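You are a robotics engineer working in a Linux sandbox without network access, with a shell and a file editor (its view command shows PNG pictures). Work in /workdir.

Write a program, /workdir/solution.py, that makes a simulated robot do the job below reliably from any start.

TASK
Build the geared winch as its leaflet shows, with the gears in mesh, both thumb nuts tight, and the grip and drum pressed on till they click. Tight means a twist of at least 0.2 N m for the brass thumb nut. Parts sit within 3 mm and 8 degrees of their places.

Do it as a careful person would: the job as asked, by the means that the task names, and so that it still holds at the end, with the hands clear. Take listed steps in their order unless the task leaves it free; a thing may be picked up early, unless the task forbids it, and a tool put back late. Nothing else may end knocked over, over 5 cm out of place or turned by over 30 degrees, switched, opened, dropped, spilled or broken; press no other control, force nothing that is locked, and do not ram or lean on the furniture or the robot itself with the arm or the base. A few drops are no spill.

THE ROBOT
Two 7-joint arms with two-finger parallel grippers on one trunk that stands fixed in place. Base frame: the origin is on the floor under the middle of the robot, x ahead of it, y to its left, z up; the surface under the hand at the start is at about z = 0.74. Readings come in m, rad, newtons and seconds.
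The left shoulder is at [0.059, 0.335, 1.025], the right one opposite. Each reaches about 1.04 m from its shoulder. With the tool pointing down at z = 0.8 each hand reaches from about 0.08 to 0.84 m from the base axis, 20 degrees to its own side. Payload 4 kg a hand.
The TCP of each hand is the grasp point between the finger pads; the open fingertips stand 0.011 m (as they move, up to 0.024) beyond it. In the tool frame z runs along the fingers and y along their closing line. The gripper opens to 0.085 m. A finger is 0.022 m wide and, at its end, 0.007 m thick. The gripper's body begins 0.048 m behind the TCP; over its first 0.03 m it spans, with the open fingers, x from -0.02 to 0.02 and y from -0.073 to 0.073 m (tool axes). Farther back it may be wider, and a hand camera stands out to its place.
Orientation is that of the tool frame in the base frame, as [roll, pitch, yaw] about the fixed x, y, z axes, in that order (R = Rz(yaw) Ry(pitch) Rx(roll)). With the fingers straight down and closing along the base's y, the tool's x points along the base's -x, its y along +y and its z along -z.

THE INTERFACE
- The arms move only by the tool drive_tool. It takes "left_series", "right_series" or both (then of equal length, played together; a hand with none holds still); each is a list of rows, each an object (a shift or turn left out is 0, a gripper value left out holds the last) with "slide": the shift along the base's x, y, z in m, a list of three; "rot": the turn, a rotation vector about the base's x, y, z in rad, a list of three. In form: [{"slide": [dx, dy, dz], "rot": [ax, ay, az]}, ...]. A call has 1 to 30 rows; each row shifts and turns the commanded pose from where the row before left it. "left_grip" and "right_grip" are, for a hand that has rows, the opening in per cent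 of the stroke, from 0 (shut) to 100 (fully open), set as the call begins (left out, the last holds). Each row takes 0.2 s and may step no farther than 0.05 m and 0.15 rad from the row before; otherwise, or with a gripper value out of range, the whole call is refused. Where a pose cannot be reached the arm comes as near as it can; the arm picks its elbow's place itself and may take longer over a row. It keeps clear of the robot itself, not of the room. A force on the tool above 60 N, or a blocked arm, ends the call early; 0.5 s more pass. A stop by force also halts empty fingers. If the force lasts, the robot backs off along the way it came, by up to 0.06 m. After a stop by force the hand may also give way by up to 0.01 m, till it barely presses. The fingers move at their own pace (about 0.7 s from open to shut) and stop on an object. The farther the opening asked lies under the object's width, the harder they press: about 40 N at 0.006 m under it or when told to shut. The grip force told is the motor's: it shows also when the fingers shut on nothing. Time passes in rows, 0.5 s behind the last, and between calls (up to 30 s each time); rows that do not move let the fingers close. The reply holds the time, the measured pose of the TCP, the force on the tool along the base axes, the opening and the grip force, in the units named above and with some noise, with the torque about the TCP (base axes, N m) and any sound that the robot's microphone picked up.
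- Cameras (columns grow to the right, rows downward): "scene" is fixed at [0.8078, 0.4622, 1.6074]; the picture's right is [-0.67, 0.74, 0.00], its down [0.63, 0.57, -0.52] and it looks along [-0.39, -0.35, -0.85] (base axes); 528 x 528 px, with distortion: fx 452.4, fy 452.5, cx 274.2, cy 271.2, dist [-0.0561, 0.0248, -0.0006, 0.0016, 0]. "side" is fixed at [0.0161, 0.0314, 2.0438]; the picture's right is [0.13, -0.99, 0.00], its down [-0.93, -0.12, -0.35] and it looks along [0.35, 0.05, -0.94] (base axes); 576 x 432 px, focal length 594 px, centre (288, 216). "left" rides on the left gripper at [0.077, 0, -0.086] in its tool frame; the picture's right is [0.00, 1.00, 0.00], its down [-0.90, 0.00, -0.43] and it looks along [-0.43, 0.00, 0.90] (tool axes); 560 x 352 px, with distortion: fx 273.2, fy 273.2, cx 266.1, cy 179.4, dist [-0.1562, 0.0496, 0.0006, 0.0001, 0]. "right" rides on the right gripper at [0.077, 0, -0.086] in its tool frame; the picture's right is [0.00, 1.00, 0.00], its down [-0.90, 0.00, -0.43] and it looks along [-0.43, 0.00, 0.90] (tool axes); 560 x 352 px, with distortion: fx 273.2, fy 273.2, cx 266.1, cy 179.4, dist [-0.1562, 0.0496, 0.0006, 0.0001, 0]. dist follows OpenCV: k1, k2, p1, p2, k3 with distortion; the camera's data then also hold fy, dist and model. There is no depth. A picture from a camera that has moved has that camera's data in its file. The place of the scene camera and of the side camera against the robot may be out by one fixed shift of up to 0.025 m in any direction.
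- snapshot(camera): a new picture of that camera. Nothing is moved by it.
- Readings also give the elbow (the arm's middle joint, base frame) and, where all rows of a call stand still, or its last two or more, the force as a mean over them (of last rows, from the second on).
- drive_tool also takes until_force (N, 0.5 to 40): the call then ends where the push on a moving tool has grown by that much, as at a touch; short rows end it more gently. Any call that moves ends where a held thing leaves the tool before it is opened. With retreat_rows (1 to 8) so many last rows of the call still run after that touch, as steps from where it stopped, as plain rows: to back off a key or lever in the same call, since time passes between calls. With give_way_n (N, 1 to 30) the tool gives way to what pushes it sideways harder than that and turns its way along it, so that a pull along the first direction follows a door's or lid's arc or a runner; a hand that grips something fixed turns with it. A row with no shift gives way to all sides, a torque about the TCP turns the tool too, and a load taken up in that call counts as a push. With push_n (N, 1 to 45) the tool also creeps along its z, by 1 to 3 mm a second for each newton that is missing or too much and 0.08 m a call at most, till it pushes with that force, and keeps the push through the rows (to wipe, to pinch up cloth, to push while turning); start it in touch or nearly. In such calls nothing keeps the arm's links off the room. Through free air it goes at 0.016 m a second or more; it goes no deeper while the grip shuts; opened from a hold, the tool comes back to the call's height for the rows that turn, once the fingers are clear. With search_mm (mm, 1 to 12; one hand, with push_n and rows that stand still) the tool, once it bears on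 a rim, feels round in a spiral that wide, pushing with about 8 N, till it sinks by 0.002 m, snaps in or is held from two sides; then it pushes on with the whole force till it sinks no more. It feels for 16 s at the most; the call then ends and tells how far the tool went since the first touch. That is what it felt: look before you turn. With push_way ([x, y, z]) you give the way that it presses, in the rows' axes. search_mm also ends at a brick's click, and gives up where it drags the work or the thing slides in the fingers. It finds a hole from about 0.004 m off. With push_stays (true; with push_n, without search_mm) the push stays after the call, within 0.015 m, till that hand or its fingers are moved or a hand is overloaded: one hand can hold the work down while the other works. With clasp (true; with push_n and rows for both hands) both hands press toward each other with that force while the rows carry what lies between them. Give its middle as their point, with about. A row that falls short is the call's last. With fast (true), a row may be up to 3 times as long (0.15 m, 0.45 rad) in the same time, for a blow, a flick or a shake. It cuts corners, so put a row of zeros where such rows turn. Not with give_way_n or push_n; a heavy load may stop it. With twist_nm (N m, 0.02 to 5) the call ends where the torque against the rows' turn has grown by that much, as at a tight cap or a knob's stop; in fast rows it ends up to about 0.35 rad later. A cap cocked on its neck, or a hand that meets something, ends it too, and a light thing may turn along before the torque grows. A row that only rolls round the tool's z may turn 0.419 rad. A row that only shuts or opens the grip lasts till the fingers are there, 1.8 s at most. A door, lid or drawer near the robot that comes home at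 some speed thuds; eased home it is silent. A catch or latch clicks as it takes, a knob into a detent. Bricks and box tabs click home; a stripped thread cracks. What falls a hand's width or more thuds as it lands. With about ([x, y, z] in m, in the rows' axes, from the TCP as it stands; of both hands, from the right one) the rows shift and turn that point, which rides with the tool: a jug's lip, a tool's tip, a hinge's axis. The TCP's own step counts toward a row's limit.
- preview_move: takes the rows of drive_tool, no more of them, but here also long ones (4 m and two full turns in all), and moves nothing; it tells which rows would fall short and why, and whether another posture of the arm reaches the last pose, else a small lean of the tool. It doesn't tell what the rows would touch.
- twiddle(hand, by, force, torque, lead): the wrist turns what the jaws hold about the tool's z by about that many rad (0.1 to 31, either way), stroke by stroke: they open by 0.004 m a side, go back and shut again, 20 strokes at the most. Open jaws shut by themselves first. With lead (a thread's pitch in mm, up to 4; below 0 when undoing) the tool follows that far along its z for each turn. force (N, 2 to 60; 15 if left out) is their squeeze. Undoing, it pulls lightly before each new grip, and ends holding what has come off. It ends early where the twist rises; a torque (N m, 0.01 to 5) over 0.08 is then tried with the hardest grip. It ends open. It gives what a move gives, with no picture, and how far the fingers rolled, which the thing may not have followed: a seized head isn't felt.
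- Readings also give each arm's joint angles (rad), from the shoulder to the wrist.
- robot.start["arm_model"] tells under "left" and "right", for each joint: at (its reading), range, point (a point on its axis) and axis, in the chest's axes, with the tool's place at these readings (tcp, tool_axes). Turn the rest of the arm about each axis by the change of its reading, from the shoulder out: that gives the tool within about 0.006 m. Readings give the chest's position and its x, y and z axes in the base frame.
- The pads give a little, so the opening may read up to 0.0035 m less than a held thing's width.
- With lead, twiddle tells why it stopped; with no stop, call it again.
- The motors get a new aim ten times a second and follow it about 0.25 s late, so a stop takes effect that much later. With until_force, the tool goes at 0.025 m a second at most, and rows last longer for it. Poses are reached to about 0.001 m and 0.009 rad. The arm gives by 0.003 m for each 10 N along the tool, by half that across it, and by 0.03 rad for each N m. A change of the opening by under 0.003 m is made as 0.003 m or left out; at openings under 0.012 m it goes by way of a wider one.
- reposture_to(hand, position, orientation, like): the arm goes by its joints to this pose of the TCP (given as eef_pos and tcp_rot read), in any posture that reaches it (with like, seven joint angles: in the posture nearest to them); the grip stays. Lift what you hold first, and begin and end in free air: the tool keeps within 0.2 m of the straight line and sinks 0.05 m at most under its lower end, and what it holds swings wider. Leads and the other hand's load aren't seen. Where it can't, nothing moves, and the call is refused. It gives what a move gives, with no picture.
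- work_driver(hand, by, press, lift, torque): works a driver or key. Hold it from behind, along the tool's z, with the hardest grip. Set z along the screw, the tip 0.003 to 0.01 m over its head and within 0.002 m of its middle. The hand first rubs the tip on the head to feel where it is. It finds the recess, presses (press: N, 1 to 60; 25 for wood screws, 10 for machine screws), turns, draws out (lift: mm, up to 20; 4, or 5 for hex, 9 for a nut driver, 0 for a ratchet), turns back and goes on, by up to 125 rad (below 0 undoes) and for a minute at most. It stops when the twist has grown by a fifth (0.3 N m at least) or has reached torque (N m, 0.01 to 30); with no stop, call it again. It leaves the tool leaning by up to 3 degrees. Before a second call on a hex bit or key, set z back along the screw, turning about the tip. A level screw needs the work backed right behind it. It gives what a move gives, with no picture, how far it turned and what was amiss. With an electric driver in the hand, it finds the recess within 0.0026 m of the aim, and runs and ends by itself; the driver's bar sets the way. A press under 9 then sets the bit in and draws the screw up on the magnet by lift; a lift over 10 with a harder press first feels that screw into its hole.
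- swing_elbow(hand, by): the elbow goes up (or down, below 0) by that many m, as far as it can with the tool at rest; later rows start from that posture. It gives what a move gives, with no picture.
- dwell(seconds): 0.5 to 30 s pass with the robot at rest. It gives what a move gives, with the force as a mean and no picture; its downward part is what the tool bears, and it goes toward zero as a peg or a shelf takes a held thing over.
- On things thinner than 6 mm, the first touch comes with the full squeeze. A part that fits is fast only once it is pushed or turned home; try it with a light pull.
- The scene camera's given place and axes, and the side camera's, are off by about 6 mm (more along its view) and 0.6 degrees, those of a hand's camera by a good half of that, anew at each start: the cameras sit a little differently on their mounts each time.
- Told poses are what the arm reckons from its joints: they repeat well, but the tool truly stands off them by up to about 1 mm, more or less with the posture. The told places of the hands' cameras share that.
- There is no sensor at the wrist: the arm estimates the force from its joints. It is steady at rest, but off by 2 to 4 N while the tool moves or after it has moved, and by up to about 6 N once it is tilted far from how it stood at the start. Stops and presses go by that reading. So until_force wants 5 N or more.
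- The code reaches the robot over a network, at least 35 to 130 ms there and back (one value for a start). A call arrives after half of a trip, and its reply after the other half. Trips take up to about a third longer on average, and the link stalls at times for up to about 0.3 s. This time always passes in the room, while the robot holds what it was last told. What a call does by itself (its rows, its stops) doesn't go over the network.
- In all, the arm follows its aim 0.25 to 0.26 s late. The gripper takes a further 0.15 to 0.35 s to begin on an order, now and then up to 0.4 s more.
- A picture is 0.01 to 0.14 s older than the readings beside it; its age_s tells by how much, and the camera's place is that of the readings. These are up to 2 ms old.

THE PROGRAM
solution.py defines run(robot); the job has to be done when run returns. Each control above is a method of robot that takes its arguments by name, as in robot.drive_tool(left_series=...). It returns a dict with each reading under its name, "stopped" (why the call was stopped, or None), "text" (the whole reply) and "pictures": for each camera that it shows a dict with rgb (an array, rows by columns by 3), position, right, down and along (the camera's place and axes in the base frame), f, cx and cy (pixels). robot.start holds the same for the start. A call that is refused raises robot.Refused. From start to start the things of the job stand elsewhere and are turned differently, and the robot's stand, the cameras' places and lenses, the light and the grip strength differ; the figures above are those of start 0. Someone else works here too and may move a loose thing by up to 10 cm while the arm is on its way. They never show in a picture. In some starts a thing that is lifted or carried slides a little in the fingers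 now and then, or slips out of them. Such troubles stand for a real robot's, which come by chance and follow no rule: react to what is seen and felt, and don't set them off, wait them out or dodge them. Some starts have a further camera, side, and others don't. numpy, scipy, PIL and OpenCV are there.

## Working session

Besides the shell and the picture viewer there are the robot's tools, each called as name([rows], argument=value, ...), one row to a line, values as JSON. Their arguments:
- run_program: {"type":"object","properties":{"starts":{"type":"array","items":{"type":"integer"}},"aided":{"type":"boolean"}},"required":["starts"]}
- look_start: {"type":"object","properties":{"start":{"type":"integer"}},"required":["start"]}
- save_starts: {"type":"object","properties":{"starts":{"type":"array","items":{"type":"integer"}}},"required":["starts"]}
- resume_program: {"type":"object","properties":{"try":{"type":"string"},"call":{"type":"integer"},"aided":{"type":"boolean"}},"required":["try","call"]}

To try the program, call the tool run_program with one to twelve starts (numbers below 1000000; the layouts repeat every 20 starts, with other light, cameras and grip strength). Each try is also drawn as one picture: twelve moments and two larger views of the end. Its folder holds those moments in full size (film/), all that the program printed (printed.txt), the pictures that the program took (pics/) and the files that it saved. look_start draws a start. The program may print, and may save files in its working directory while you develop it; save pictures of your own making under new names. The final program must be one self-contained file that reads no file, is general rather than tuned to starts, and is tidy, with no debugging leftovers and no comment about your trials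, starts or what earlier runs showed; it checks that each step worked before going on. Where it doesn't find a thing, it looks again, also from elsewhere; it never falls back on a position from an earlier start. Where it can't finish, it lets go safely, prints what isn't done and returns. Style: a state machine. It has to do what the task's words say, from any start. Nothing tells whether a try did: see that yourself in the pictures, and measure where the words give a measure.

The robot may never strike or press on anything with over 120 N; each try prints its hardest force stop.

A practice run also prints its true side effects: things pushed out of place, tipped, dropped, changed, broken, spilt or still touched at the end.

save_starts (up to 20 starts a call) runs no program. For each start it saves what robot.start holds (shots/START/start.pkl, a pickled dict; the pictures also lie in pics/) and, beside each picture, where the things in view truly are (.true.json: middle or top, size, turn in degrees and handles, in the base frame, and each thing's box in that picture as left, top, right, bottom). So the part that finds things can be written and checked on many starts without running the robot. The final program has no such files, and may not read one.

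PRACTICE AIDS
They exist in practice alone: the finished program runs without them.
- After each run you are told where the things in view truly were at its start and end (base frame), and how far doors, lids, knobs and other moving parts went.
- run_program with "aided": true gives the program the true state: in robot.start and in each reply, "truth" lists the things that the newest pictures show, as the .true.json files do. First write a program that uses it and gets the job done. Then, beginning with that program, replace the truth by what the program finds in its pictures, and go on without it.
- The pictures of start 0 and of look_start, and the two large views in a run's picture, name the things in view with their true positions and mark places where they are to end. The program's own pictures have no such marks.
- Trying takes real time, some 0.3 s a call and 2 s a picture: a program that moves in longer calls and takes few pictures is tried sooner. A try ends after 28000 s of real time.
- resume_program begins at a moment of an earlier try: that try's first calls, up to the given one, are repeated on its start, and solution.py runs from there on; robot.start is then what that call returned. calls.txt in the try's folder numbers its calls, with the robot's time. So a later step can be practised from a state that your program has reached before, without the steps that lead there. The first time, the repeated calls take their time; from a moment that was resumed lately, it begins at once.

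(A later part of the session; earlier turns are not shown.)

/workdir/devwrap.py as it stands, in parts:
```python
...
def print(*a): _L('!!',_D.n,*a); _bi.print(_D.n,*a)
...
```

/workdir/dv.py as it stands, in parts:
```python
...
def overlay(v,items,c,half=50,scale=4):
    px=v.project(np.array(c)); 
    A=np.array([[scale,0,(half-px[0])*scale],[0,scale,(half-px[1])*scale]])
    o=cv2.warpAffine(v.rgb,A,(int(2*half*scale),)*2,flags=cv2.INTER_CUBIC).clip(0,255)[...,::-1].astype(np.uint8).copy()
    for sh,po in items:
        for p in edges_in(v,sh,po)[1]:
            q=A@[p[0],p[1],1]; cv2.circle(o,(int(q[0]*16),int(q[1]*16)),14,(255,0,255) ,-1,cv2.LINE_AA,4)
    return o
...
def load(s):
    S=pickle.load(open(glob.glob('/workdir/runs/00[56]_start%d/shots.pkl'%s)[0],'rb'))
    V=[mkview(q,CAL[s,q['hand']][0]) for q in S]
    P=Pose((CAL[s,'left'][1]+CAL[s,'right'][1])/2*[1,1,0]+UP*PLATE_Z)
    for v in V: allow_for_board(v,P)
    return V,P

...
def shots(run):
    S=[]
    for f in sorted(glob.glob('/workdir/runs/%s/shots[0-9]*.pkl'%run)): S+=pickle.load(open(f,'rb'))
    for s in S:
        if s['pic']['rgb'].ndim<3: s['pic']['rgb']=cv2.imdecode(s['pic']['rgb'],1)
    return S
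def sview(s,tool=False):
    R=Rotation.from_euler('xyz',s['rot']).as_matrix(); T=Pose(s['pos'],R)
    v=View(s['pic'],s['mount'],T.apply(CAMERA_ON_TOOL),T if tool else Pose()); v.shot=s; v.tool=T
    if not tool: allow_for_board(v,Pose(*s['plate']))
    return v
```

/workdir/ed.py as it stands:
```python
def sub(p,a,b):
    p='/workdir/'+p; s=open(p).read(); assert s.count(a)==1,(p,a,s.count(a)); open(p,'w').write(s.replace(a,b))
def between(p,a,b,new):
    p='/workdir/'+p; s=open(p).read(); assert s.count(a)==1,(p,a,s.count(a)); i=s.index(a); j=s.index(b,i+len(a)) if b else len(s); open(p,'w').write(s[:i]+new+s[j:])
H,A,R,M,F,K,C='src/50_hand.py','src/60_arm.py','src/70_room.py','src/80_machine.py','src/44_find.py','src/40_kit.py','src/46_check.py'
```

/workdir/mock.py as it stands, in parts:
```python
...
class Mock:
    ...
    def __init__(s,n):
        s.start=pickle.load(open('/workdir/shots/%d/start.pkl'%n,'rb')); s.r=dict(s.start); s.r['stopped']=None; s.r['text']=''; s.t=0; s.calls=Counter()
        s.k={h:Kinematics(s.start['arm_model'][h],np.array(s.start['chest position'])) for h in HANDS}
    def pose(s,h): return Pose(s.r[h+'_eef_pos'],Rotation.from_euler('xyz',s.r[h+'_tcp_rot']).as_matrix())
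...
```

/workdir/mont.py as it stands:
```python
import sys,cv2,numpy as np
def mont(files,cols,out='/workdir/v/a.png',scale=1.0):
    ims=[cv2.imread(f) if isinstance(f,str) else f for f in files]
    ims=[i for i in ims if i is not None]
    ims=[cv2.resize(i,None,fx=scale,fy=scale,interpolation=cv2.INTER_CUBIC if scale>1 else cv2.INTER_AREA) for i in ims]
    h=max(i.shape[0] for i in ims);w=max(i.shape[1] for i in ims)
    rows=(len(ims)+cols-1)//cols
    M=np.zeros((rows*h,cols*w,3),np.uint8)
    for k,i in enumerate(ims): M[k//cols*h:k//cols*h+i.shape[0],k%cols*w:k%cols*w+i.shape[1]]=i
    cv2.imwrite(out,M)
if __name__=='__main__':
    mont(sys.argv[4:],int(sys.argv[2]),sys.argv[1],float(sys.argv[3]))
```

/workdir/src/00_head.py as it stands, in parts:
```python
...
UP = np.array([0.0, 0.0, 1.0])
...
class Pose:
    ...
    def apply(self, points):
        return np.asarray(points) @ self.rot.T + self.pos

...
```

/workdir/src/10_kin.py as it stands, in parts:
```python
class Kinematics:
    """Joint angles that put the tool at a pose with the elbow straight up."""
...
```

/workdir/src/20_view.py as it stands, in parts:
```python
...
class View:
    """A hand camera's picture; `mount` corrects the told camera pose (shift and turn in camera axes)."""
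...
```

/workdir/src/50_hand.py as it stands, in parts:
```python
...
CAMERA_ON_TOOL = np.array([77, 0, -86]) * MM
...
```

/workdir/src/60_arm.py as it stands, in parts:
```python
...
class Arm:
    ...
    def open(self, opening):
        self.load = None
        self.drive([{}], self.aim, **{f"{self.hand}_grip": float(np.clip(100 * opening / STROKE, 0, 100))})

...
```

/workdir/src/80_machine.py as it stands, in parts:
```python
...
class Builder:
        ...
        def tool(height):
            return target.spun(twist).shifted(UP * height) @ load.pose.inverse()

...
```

```bash
cd /workdir; grep -h -A14 -E 'LOCATE (15 red|16 drum)' runs/013_start{40,50,51,52}/log.txt | grep -E 'drive|lower end|on_peg' | grep -v '=0' | cut -c1-260; grep -A6 'RECOVER 6\|RECOVER 13\|RECOVER 14' runs/013_start40/log.txt | cut -c1-200; grep -B8 -A8 'no free way' runs/013_start51/log.txt | cut -c1-200
```

```text
    lower end let_go 0.4 drop 0
    find_on_peg 0.1s 1.05 d [0.  0.1 0.5] [544.5 170.3 814.3] tilt 0 hd 0.2 err [-0.5  0.3  0.3] tilt 0
   652 drive l t1534 [545.4 169.1 845.8] F [-2.6  0.6 18.1] w0.0 push_=18 
   653 drive l t1535 [545.8 168.5 844.5] F [-5.1  2.1 26.6] w0.0 push_=27  heard: snap
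    find_on_peg 0.1s 1.00 d [ 0.1  0.2 -1.2] [544.9 169.9 812.6] tilt 0 hd 0.2 err [-0.1 -0.1 -0.4] tilt 0
    lower end let_go 0.5 drop 0
    find_on_peg 0.1s 0.96 d [-0.6 -1.   0.2] [544.1  59.4 816.9] tilt 0 hd -0.1 
   698 drive l t1618 [545.   59.8 851.9] F [0.9 0.3 3.1] w0.0 until=6 stopped in row 10 (left hand): FELT
   699 drive l t1619 [546.   58.8 851.3] F [-1.8  2.6 17.8] w0.0 push_=18 
   700 drive l t1620 [546.2  58.7 850. ] F [-3.6  4.4 26.5] w0.0 push_=27  heard: snap
    find_on_peg 0.1s 0.88 d [-0.  -1.  -1.4] [545.   58.9 815.4] tilt 0 hd -0.1 
    lower end let_go -0.4 drop 0
    find_on_peg 0.1s 0.89 d [ 0.1 -0.1 -0.4] [544.  -29.  814.2] tilt 0 hd 0.2 err [-1.   1.   0.2] tilt 0
   663 drive r t1658 [544.2 -28.3 846.1] F [-0.3 -0.3  1.3] w0.0 until=6 stopped in row 9 (right hand): FELT
   664 drive r t1660 [545.1 -27.3 846. ] F [-3.8 -2.1 18.6] w0.0 push_=18 
   665 drive r t1662 [545.3 -27.  845.7] F [-7.6 -5.  26.7] w0.0 push_=27 
   666 drive r t1663 [545.  -27.2 844.6] F [-8.5 -5.5 36.1] w0.0 push_=36  heard: snap
   693 drive r t1712 [ 544.  -138.1  836.1] F [-0.5  0.8  0.8] w33.3 until=8 stopped in row 6 (right hand): FELT
   694 drive r t1729 [ 544.9 -141.   831.2] F [-0.8  3.9  5. ] w33.3 push_=10 searc=4  the right tool went since the first touch: [0.0004, -0.0032, -0.0047]
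    lower end let_go -0.2 drop 0
    find_on_peg 0.1s 0.89 d [ 0.8 -1.5 -0.3] [ 544.9 -140.2  817.3] tilt 0 hd 0.2 
   709 drive r t1756 [ 544.9 -138.4  852.1] F [ 0.5 -0.4  1.2] w0.0 until=6 stopped in row 9 (right hand): FELT
   710 drive r t1758 [ 545.9 -137.2  851.2] F [-2.9  0.1 18.4] w0.0 push_=18 
   829 drive r t1915 [444.7 -29.1 837. ] F [-0.9  0.3  1.4] w29.7 until=8 stopped in row 6 (right hand): FELT
   830 drive r t1919 [444.9 -28.8 831.9] F [-0.4  0.8  1. ] w29.7 push_=10 searc=4 stopped in row 5 (right hand): it sank and bears again, or is held from two sides the right tool went since the first touch: [0.0, 0.0001, -0.0052]
    lower end let_go 0.9 drop 0
    find_on_peg 0.1s 0.99 d [-0.6  1.   0.3] [444.1 -29.3 813.7] tilt 0 hd 0.0 err [-0.9 -0.3 -0.3] tilt 0
   845 drive r t1946 [444.5 -30.4 845.9] F [-0.5 -0.7  1.7] w0.0 until=6 stopped in row 10 (right hand): FELT
   846 drive r t1947 [445.3 -30.1 845.8] F [-3.8 -4.  18.1] w0.0 push_=18 
    lower end let_go 0.7 drop 0
    find_on_peg 0.1s 0.88 d [-0.8 -0.1 -0.1] [ 443.9 -140.2  816.4] tilt 0 hd -0.2 
   890 drive r t2024 [ 444.9 -140.1  852.3] F [ 0.3 -0.7  1.5] w0.0 until=6 stopped in row 9 (right hand): FELT
   891 drive r t2026 [ 446.3 -139.1  851.3] F [-2.5 -0.6 18.8] w0.0 push_=18 
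   892 drive r t2027 [ 447.  -138.5  851. ] F [-4.5 -1.4 28. ] w0.0 push_=27 
   893 drive r t2029 [ 446.5 -138.7  850.1] F [-6.6 -3.1 35. ] w0.0 push_=36  heard: snap
   634 drive r t1551 [594.9 -30.1 832. ] F [ 0.2 -1.3  2.1] w29.6 until=8 stopped in row 6 (right hand): FELT
    lower end let_go -0.0 drop 0
    find_on_peg 0.1s 0.93 d [ 0.1  0.  -0. ] [594.6 -29.9 814.5] tilt 0 hd 44.9 err [-0.4  0.1  0.5] tilt 0
   649 drive r t1578 [594.4 -29.9 846. ] F [ 0.6 -1.7  1.8] w0.0 until=6 stopped in row 8 (right hand): FELT
   650 drive r t1579 [595.4 -29.2 845.6] F [-3.4 -3.3 18.6] w0.0 push_=18 
   651 drive r t1581 [595.4 -29.2 844.8] F [-7.  -4.2 26.9] w0.0 push_=27  heard: snap
    find_on_peg 0.1s 0.91 d [ 0.   0.1 -1.3] [594.6 -29.8 813.2] tilt 0 hd 44.9 err [-0.4 -0.8  0.2] tilt 0
   677 drive r t1622 [ 595.2 -139.2  836.2] F [-0.3  0.   2.7] w33.7 until=8 stopped in row 6 (right hand): FELT
   678 drive r t1625 [ 594.8 -139.1  831.2] F [0.1 0.  1.7] w33.7 push_=10 searc=4 stopped in row 5 (right hand): it sank and bears again, or is held from two sides the right tool went since the first touch: [-0.0009, -0.0001, -0.0052]
    lower end let_go -0.1 drop 0
    find_on_peg 0.1s 0.88 d [-0.   0.1 -0.1] [ 594.4 -139.5  817.4] tilt 0 hd -30.1 
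   694 drive r t1653 [ 595.9 -139.   851.2] F [-2.6 -0.4 17. ] w0.0 push_=18 
   695 drive r t1654 [ 596.  -138.9  850. ] F [-5.6 -3.3 27.2] w0.0 push_=27  heard: snap
    find_on_peg 0.1s 0.78 d [ 0.2  0.  -1.2] [ 594.7 -139.6  816.3] tilt 0 hd -30.1 
530 RECOVER 14 thumb nut t1134 real1620
532 SURVEY 14 thumb nut t1136 real1621
    find_leaflet 0.4s [706.9  23.2 740. ] 2
    likeliest 0.0s thumb  [395. 157.]; red gr [ 409. -210.]; drum [ 352. -105.] of 3
564 LOCATE 14 thumb nut t1185 real1657
    pinpoint 1.0s thumb nut 0.97 [395.  157.9 755.5] tilt 0 hd 0.0 err [ 0.  -0.1  0.5] tilt 0
    pinpoint 1.2s drum 0.32 [392.4 155.8 760. ] tilt 0 hd -0.0 
   743 reposture_to REFUSED it found no way there; nothing moved
   744 reposture_to REFUSED it found no way there; nothing moved
   745 reposture_to REFUSED it found no way there; nothing moved
   746 reposture_to REFUSED it found no way there; nothing moved
   747 reposture_to REFUSED it found no way there; nothing moved
   748 reposture_to REFUSED it found no way there; nothing moved
   749 reposture_to REFUSED it found no way there; nothing moved
   750 reposture_to REFUSED it found no way there; nothing moved
!! 750 CARRY: the left arm has no free way
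750 RECOVER 14 thumb nut t1579 real2041
751 PUT_BY 14 thumb nut t1584 real2041
757 LOCATE 14 thumb nut t1601 real2060
    pinpoint 1.0s thumb nut 0.95 [313.6 -85.1 755.5] tilt 0 hd 0.0 err [-0.4 -0.1  0.5] tilt 0
    pinpoint 1.2s drum 0.34 [314.8 -83.8 760. ] tilt 0 hd 0.0 
    identify 2.3s thumb nut 2 views 0.95 
    plan 0.0s left lean 0 tip [-0.   0.   2.5] open 38 cost 0.12 tooltilt 0
   770 drive l t1626 [314.  -85.3 775.1] F [1.9 0.9 1.6] w24.8 left_=0 
```

```bash
cd /workdir; grep -A200 'FORCED' runs/013_start45/log.txt | grep -v 'leaflet\|RECOVER\|SURVEY\|identify\|plan.*None' | uniq -f2 -c| cut -c1-210 | head -60; grep -c REFUSED runs/013_*/log.txt | tr '\n' ' '
```

```text
      1 FORCED DROP 0.6635020466217662 [499.3 131.2 863.9]
      1 !! 159 CARRY: the part has left the fingers
      1     likeliest 0.0s axle [424. 254.]; short  [378. 368.]; tall s [471. 417.]; red pi [651.   1.]; green  [ 646. -263.]; blue d [ 375. -210.]; yellow [ 475. -108.]; pillar [646. 280.]; pillar [665. 410.];
      1 193 LOCATE 2 axle t340 real328
      1     pinpoint 0.6s axle 0.38 [422.  257.3 753. ] tilt 90 hd 0.0 err [ 12.  -73.7 -15. ] tilt 0
      1     pinpoint 1.2s axle 0.31 [423.4 269.5 753. ] tilt 90 hd 0.1 err [ 13.4 -61.5 -15. ] tilt 0
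      1 !! 209 LOCATE: the axle is not where it was
      1     likeliest 0.0s axle [428. 329.]; short  [378. 368.]; tall s [469. 418.]; red pi [651.   0.]; green  [ 647. -263.]; blue d [ 375. -210.]; yellow [ 475. -109.]; pillar [647. 280.]; pillar [665. 409.];
      1 239 LOCATE 2 axle t435 real436
      1     pinpoint 0.6s axle 0.46 [422.2 322.9 753. ] tilt 90 hd 0.1 err [ 12.2  -8.1 -15. ] tilt 0
      1     pinpoint 1.2s axle 0.40 [408.9 331.2 768. ] tilt 0 hd 0.0 err [-1.1  0.2 -0. ] tilt 0
      1 !! 256 LOCATE: the axle is not where it was
      1     likeliest 0.0s axle [424. 284.]; short  [378. 368.]; tall s [471. 416.]; red pi [651.   0.]; green  [ 646. -263.]; blue d [ 376. -209.]; yellow [ 475. -109.]; pillar [646. 280.]; pillar [665. 410.];
      1 287 LOCATE 2 axle t536 real525
      1     pinpoint 0.6s axle 0.39 [422.3 289.7 753. ] tilt 90 hd -0.0 err [ 12.3 -41.3 -15. ] tilt 0
      1     pinpoint 1.2s axle 0.32 [423.7 287.9 753. ] tilt 90 hd 0.1 err [ 13.7 -43.1 -15. ] tilt 0
      1 !! 304 LOCATE: the axle is not where it was
      1     likeliest 0.0s axle [424. 241.]; short  [378. 368.]; tall s [471. 416.]; red pi [651.   1.]; green  [ 646. -263.]; blue d [ 375. -209.]; yellow [ 475. -108.]; pillar [646. 279.]; pillar [665. 410.];
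      1 337 LOCATE 2 axle t638 real606
      1     pinpoint 0.6s axle 0.40 [422.1 227.9 753. ] tilt 90 hd 0.0 err [  12.1 -103.1  -15. ] tilt 0
      1     pinpoint 1.3s axle 0.39 [423.7 224.6 753. ] tilt 90 hd 0.1 err [  13.7 -106.4  -15. ] tilt 0
      1 !! 353 LOCATE: the axle is not where it was
      1     likeliest 0.0s axle [428. 329.]; short  [378. 367.]; tall s [468. 418.]; red pi [651.   0.]; green  [ 646. -263.]; blue d [ 375. -210.]; yellow [ 475. -109.]; pillar [646. 279.]; pillar [665. 409.];
      1 383 LOCATE 2 axle t732 real693
      1     pinpoint 0.7s axle 0.45 [421.9 324.4 753. ] tilt 90 hd 0.1 err [ 11.9  -6.6 -15. ] tilt 0
      1     pinpoint 1.2s axle 0.41 [408.8 331.4 768. ] tilt 0 hd 0.0 err [-1.2  0.4  0. ] tilt 0
      1 !! 400 LOCATE: the axle is not where it was
      1     likeliest 0.0s axle [424. 271.]; short  [378. 368.]; tall s [471. 416.]; red pi [651.   0.]; green  [ 646. -263.]; blue d [ 375. -210.]; yellow [ 475. -108.]; pillar [646. 280.]; pillar [665. 410.];
      1 431 LOCATE 2 axle t834 real795
      1     pinpoint 0.7s axle 0.38 [422.  275.3 753. ] tilt 90 hd -0.0 err [ 12.  -55.7 -15. ] tilt 0
      1     pinpoint 1.4s axle 0.33 [423.4 274.5 753. ] tilt 90 hd 0.3 err [ 13.4 -56.5 -15. ] tilt 0
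      1 !! 448 LOCATE: the axle is not where it was
      1     likeliest 0.0s axle [547. 288.]; short  [378. 368.]; tall s [471. 417.]; red pi [651.   1.]; green  [ 646. -263.]; blue d [ 375. -210.]; yellow [ 475. -108.]; pillar [646. 280.]; pillar [665. 410.];
      1 481 LOCATE 2 axle t940 real894
      1     pinpoint 0.8s axle 0.76 [548.8 286.4 758.3] tilt 75 hd -0.6 err [-1.2 -1.6  5.3] tilt 90
      1     pinpoint 1.4s axle 0.52 [548.5 285.8 753. ] tilt 90 hd -0.2 err [-1.5 -2.2 -0. ] tilt 90
      1     plan 2.7s left lean 60 tip [-2.6  1.5 14. ] open 20 cost 5.81 tooltilt 30
      1    502 drive l t1009 [533.3 294.4 776.2] F [ 0.6 -3.4 -2. ] w7.9 left_=0 
     19    504 reposture_to REFUSED it found no way there; nothing moved
      1 !! 522 CARRY: the left arm has no free way
      1 523 PUT_BY 2 axle t1019 real973
     18    524 reposture_to REFUSED it found no way there; nothing moved
      1 !! 541 PUT_BY: the left arm has no free way
      1 542 PUT_BY 2 axle t1024 real983
     18    543 reposture_to REFUSED it found no way there; nothing moved
      1 !! 560 PUT_BY: the left arm has no free way
      1 561 PUT_BY 2 axle t1029 real995
     18    562 reposture_to REFUSED it found no way there; nothing moved
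      1 !! 579 PUT_BY: the left arm has no free way
      1 579 FINISH 2 axle t1029 real1006
      1    580 drive l t1037 [533.4 294.5 775.9] F [-0.7 -2.5 -0.7] w7.9 until=8 stopped in row 17 (left hand): FELT
      1    583 reposture_to REFUSED it found no way there; nothing moved
      1 !! 585 Not done: axle, axle, short spacer, tall spacer, red pinion, green double gear, blue double gear, yellow output gear, pillar, pillar, bridge, thumb nut, thumb nut, red grip, drum
runs/013_start40/log.txt:0 runs/013_start43/log.txt:0 runs/013_start44/log.txt:0 runs/013_start45/log.txt:74 runs/013_start49/log.txt:2 runs/013_start50/log.txt:0 runs/013_start51/log.txt:105 runs/013_start52/log.txt:0 runs/013_start53/log.txt:0 runs/013_start56/log.txt:0 runs/013_start58/log.txt:0 runs/013_start59/log.txt:0 
```

```bash
cd /workdir; grep -B7 -A3 -m3 REFUSED runs/013_start51/log.txt | cut -c1-200 | head -24; grep REFUSED runs/013_start51/log.txt | awk '{printf "%s ",$1}'; echo; cat > t_b.py <<'EOF'
from dv import *
st=pickle.load(open('/workdir/shots/5/start.pkl','rb'))
k=Kinematics(st['arm_model']['left'],np.array(st['chest position'])); print(k.limits.T,k.signs,k.shoulder,k.upper,k.fore,k.hand)
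ims=[]
for run,tagn in (('013_start45',481),('013_start53',None),('013_start58',None),('013_start59',None),('013_start43',None),('013_start56',None)):
    S=shots(run); done=[]
    for s in S:
        if not s['tag'].startswith('locate') or 'axle' not in s['tag']: continue
        v=sview(s); aim=v.tool.apply(UP*.09)
        for t in s['truth']:
            if 'axle' in t['name'] and 20<t['tilt']<160 and np.linalg.norm((aim-t['centre'])[:2])<.04 and len(done)<4:
                done.append(1); o=overlay(v,[],t['centre'],60,2.5); cv2.putText(o,run[-2:]+' %d'%s['n'],(5,20),0,.6,(255,0,0),2); ims.append(o)
    ims+=[np.zeros((300,300,3),np.uint8)]*(-len(ims)%4)
mont(ims,4)
EOF
python t_b.py
```

```text
    pinpoint 1.2s drum 0.23 [400.  303.8 751. ] tilt 0 hd -0.0 
    identify 2.2s thumb nut 2 views 0.91 
    pinpoint 1.9s thumb nut 0.93 [397.1 307.2 752.6] tilt 90 hd 0.7 err [0.1 0.2 0.6] tilt 90
    pinpoint 2.3s drum 0.17 [399. 304. 751.] tilt 0 hd -0.0 
    identify 4.2s thumb nut 4 views 0.93 
    plan 0.6s left lean 40 tip [0. 3. 7.] open 38 cost 3.70 tooltilt 50
   611 drive l t1328 [395.9 325.1 764.3] F [-0.7  1.5 -0.4] w26.0 left_=0 
   616 reposture_to REFUSED it found no way there; nothing moved
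   617 reposture_to REFUSED it found no way there; nothing moved
   619 reposture_to REFUSED it found no way there; nothing moved
   620 reposture_to REFUSED it found no way there; nothing moved
   621 reposture_to REFUSED it found no way there; nothing moved
   622 reposture_to REFUSED it found no way there; nothing moved
616 617 619 620 621 622 623 626 628 629 630 631 632 633 634 635 636 637 638 639 640 641 642 643 644 647 649 653 654 655 656 657 658 659 660 661 662 663 664 665 666 667 668 672 675 676 677 678 679 680 681 685 688 689 690 691 692 693 694 698 701 702 703 704 705 706 707 711 714 715 716 717 718 719 720 721 722 723 724 725 726 727 728 729 730 731 732 733 734 735 736 737 738 739 740 741 742 743 744 745 746 747 748 749 750 
[[-3.054 -2.199 -3.054  0.035 -3.054 -2.042 -3.054]
 [ 3.054  2.199  3.054  2.531  3.054  2.042  3.054]] [-1.  1.  1.  1.  1.  1.  1.] [0.06  0.33  1.025] 0.4207672277590635 0.3143602978037774 0.3095009620222058Traceback (most recent call last):
  File "/workdir/t_b.py", line 9, in <module>
    v=sview(s); aim=v.tool.apply(UP*.09)
  File "/workdir/dv.py", line 43, in sview
    v=View(s['pic'],s['mount'],T.apply(CAMERA_ON_TOOL),T if tool else Pose()); v.shot=s; v.tool=T
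TypeError: View.__init__() takes from 2 to 4 positional arguments but 5 were given
```

View /workdir/v/a.png

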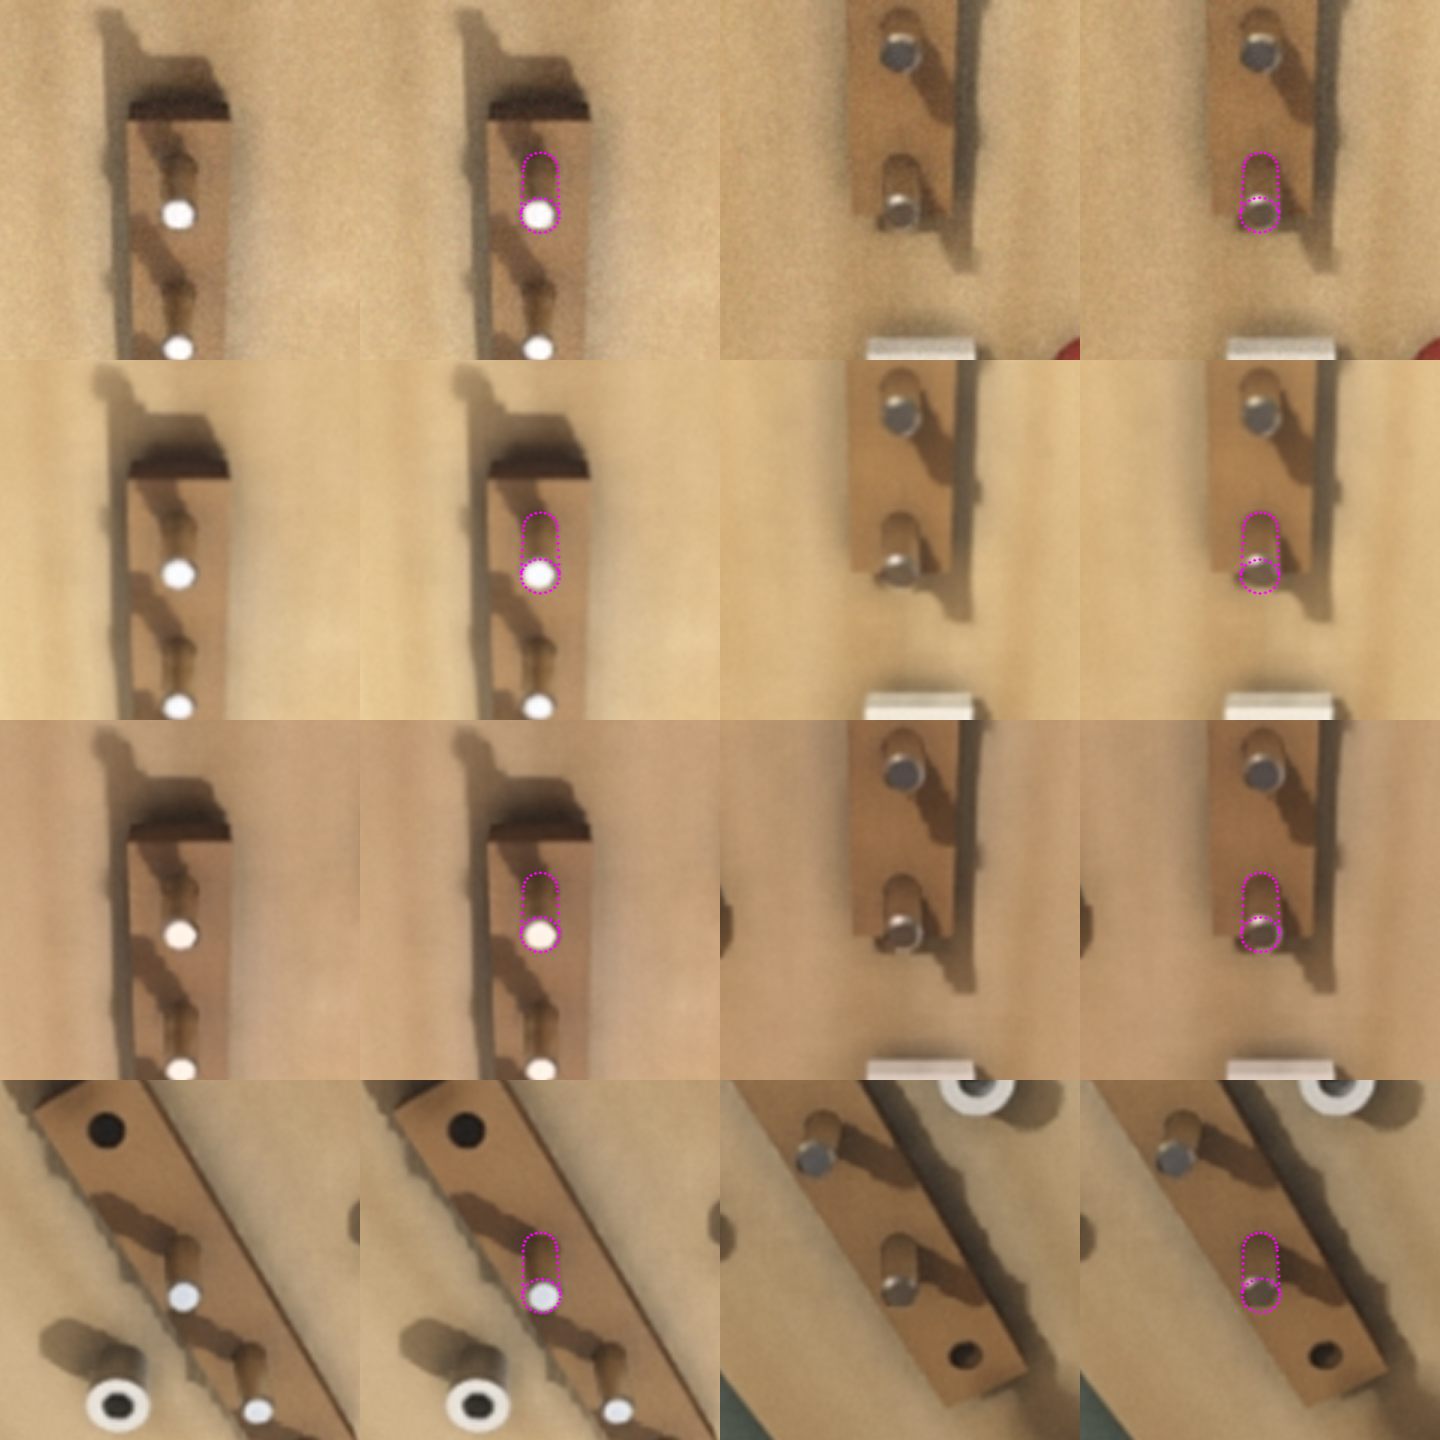

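```bash
cd /workdir; python - <<'EOF'
exec(open('ed.py').read())
sub('dv.py',"""v=View(s['pic'],s['mount'],T.apply(CAMERA_ON_TOOL),T if tool else Pose()); v.shot=s; v.tool=T
    if not tool: allow""","""v=View(s['pic'],s['mount'],T.apply(CAMERA_ON_TOOL)); v.shot=s; v.tool=T
    if not tool: allow""")
EOF
python t_b.py | tail -1
```

```text
 [ 3.054  2.199  3.054  2.531  3.054  2.042  3.054]] [-1.  1.  1.  1.  1.  1.  1.] [0.06  0.33  1.025] 0.4207672277590635 0.3143602978037774 0.3095009620222058
```

View /workdir/v/a.png

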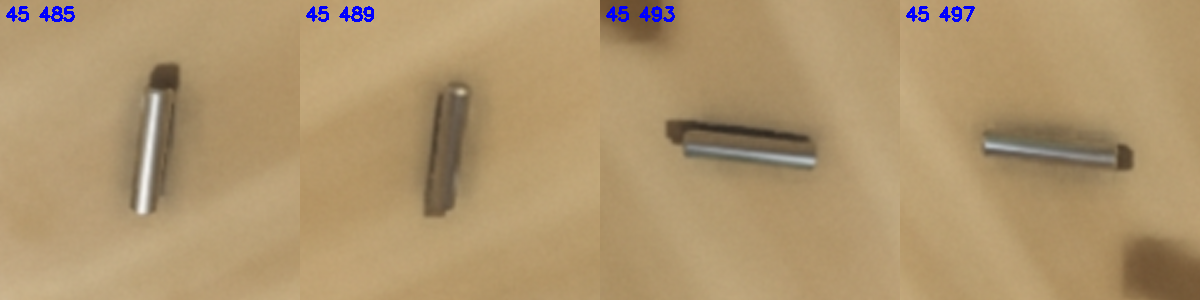

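```bash
cd /workdir && ls && wc -l src/*.py
```

```text
cal.pkl
devcfg.py
devlay.py
devlib.py
devwrap.py
dv.py
e1.py
e2.py
ed.py
exp1.py
exp2.py
exp3.py
exp4.py
exp_data.py
exp_lib.py
mk.sh
mm.sh
mock.py
mont.py
mount4.pkl
pics
runs
sh.py
shots
solution.py
src
src_bak1
start0
t_a.py
t_b.py
t_cal.py
t_cal2.py
t_close.py
t_col.py
t_dims.py
t_flip.py
t_h.py
t_leaf.py
t_plan.py
t_plate.py
t_riv.py
t_s.py
t_sur.py
t_tint.py
t_z.py
truth.pkl
v
  126 src/00_head.py
   44 src/10_kin.py
  101 src/20_view.py
  175 src/30_solid.py
  123 src/40_kit.py
   75 src/42_plate.py
  175 src/44_find.py
   10 src/46_check.py
   84 src/50_hand.py
   93 src/60_arm.py
  190 src/70_room.py
  395 src/80_machine.py
 1591 total
```

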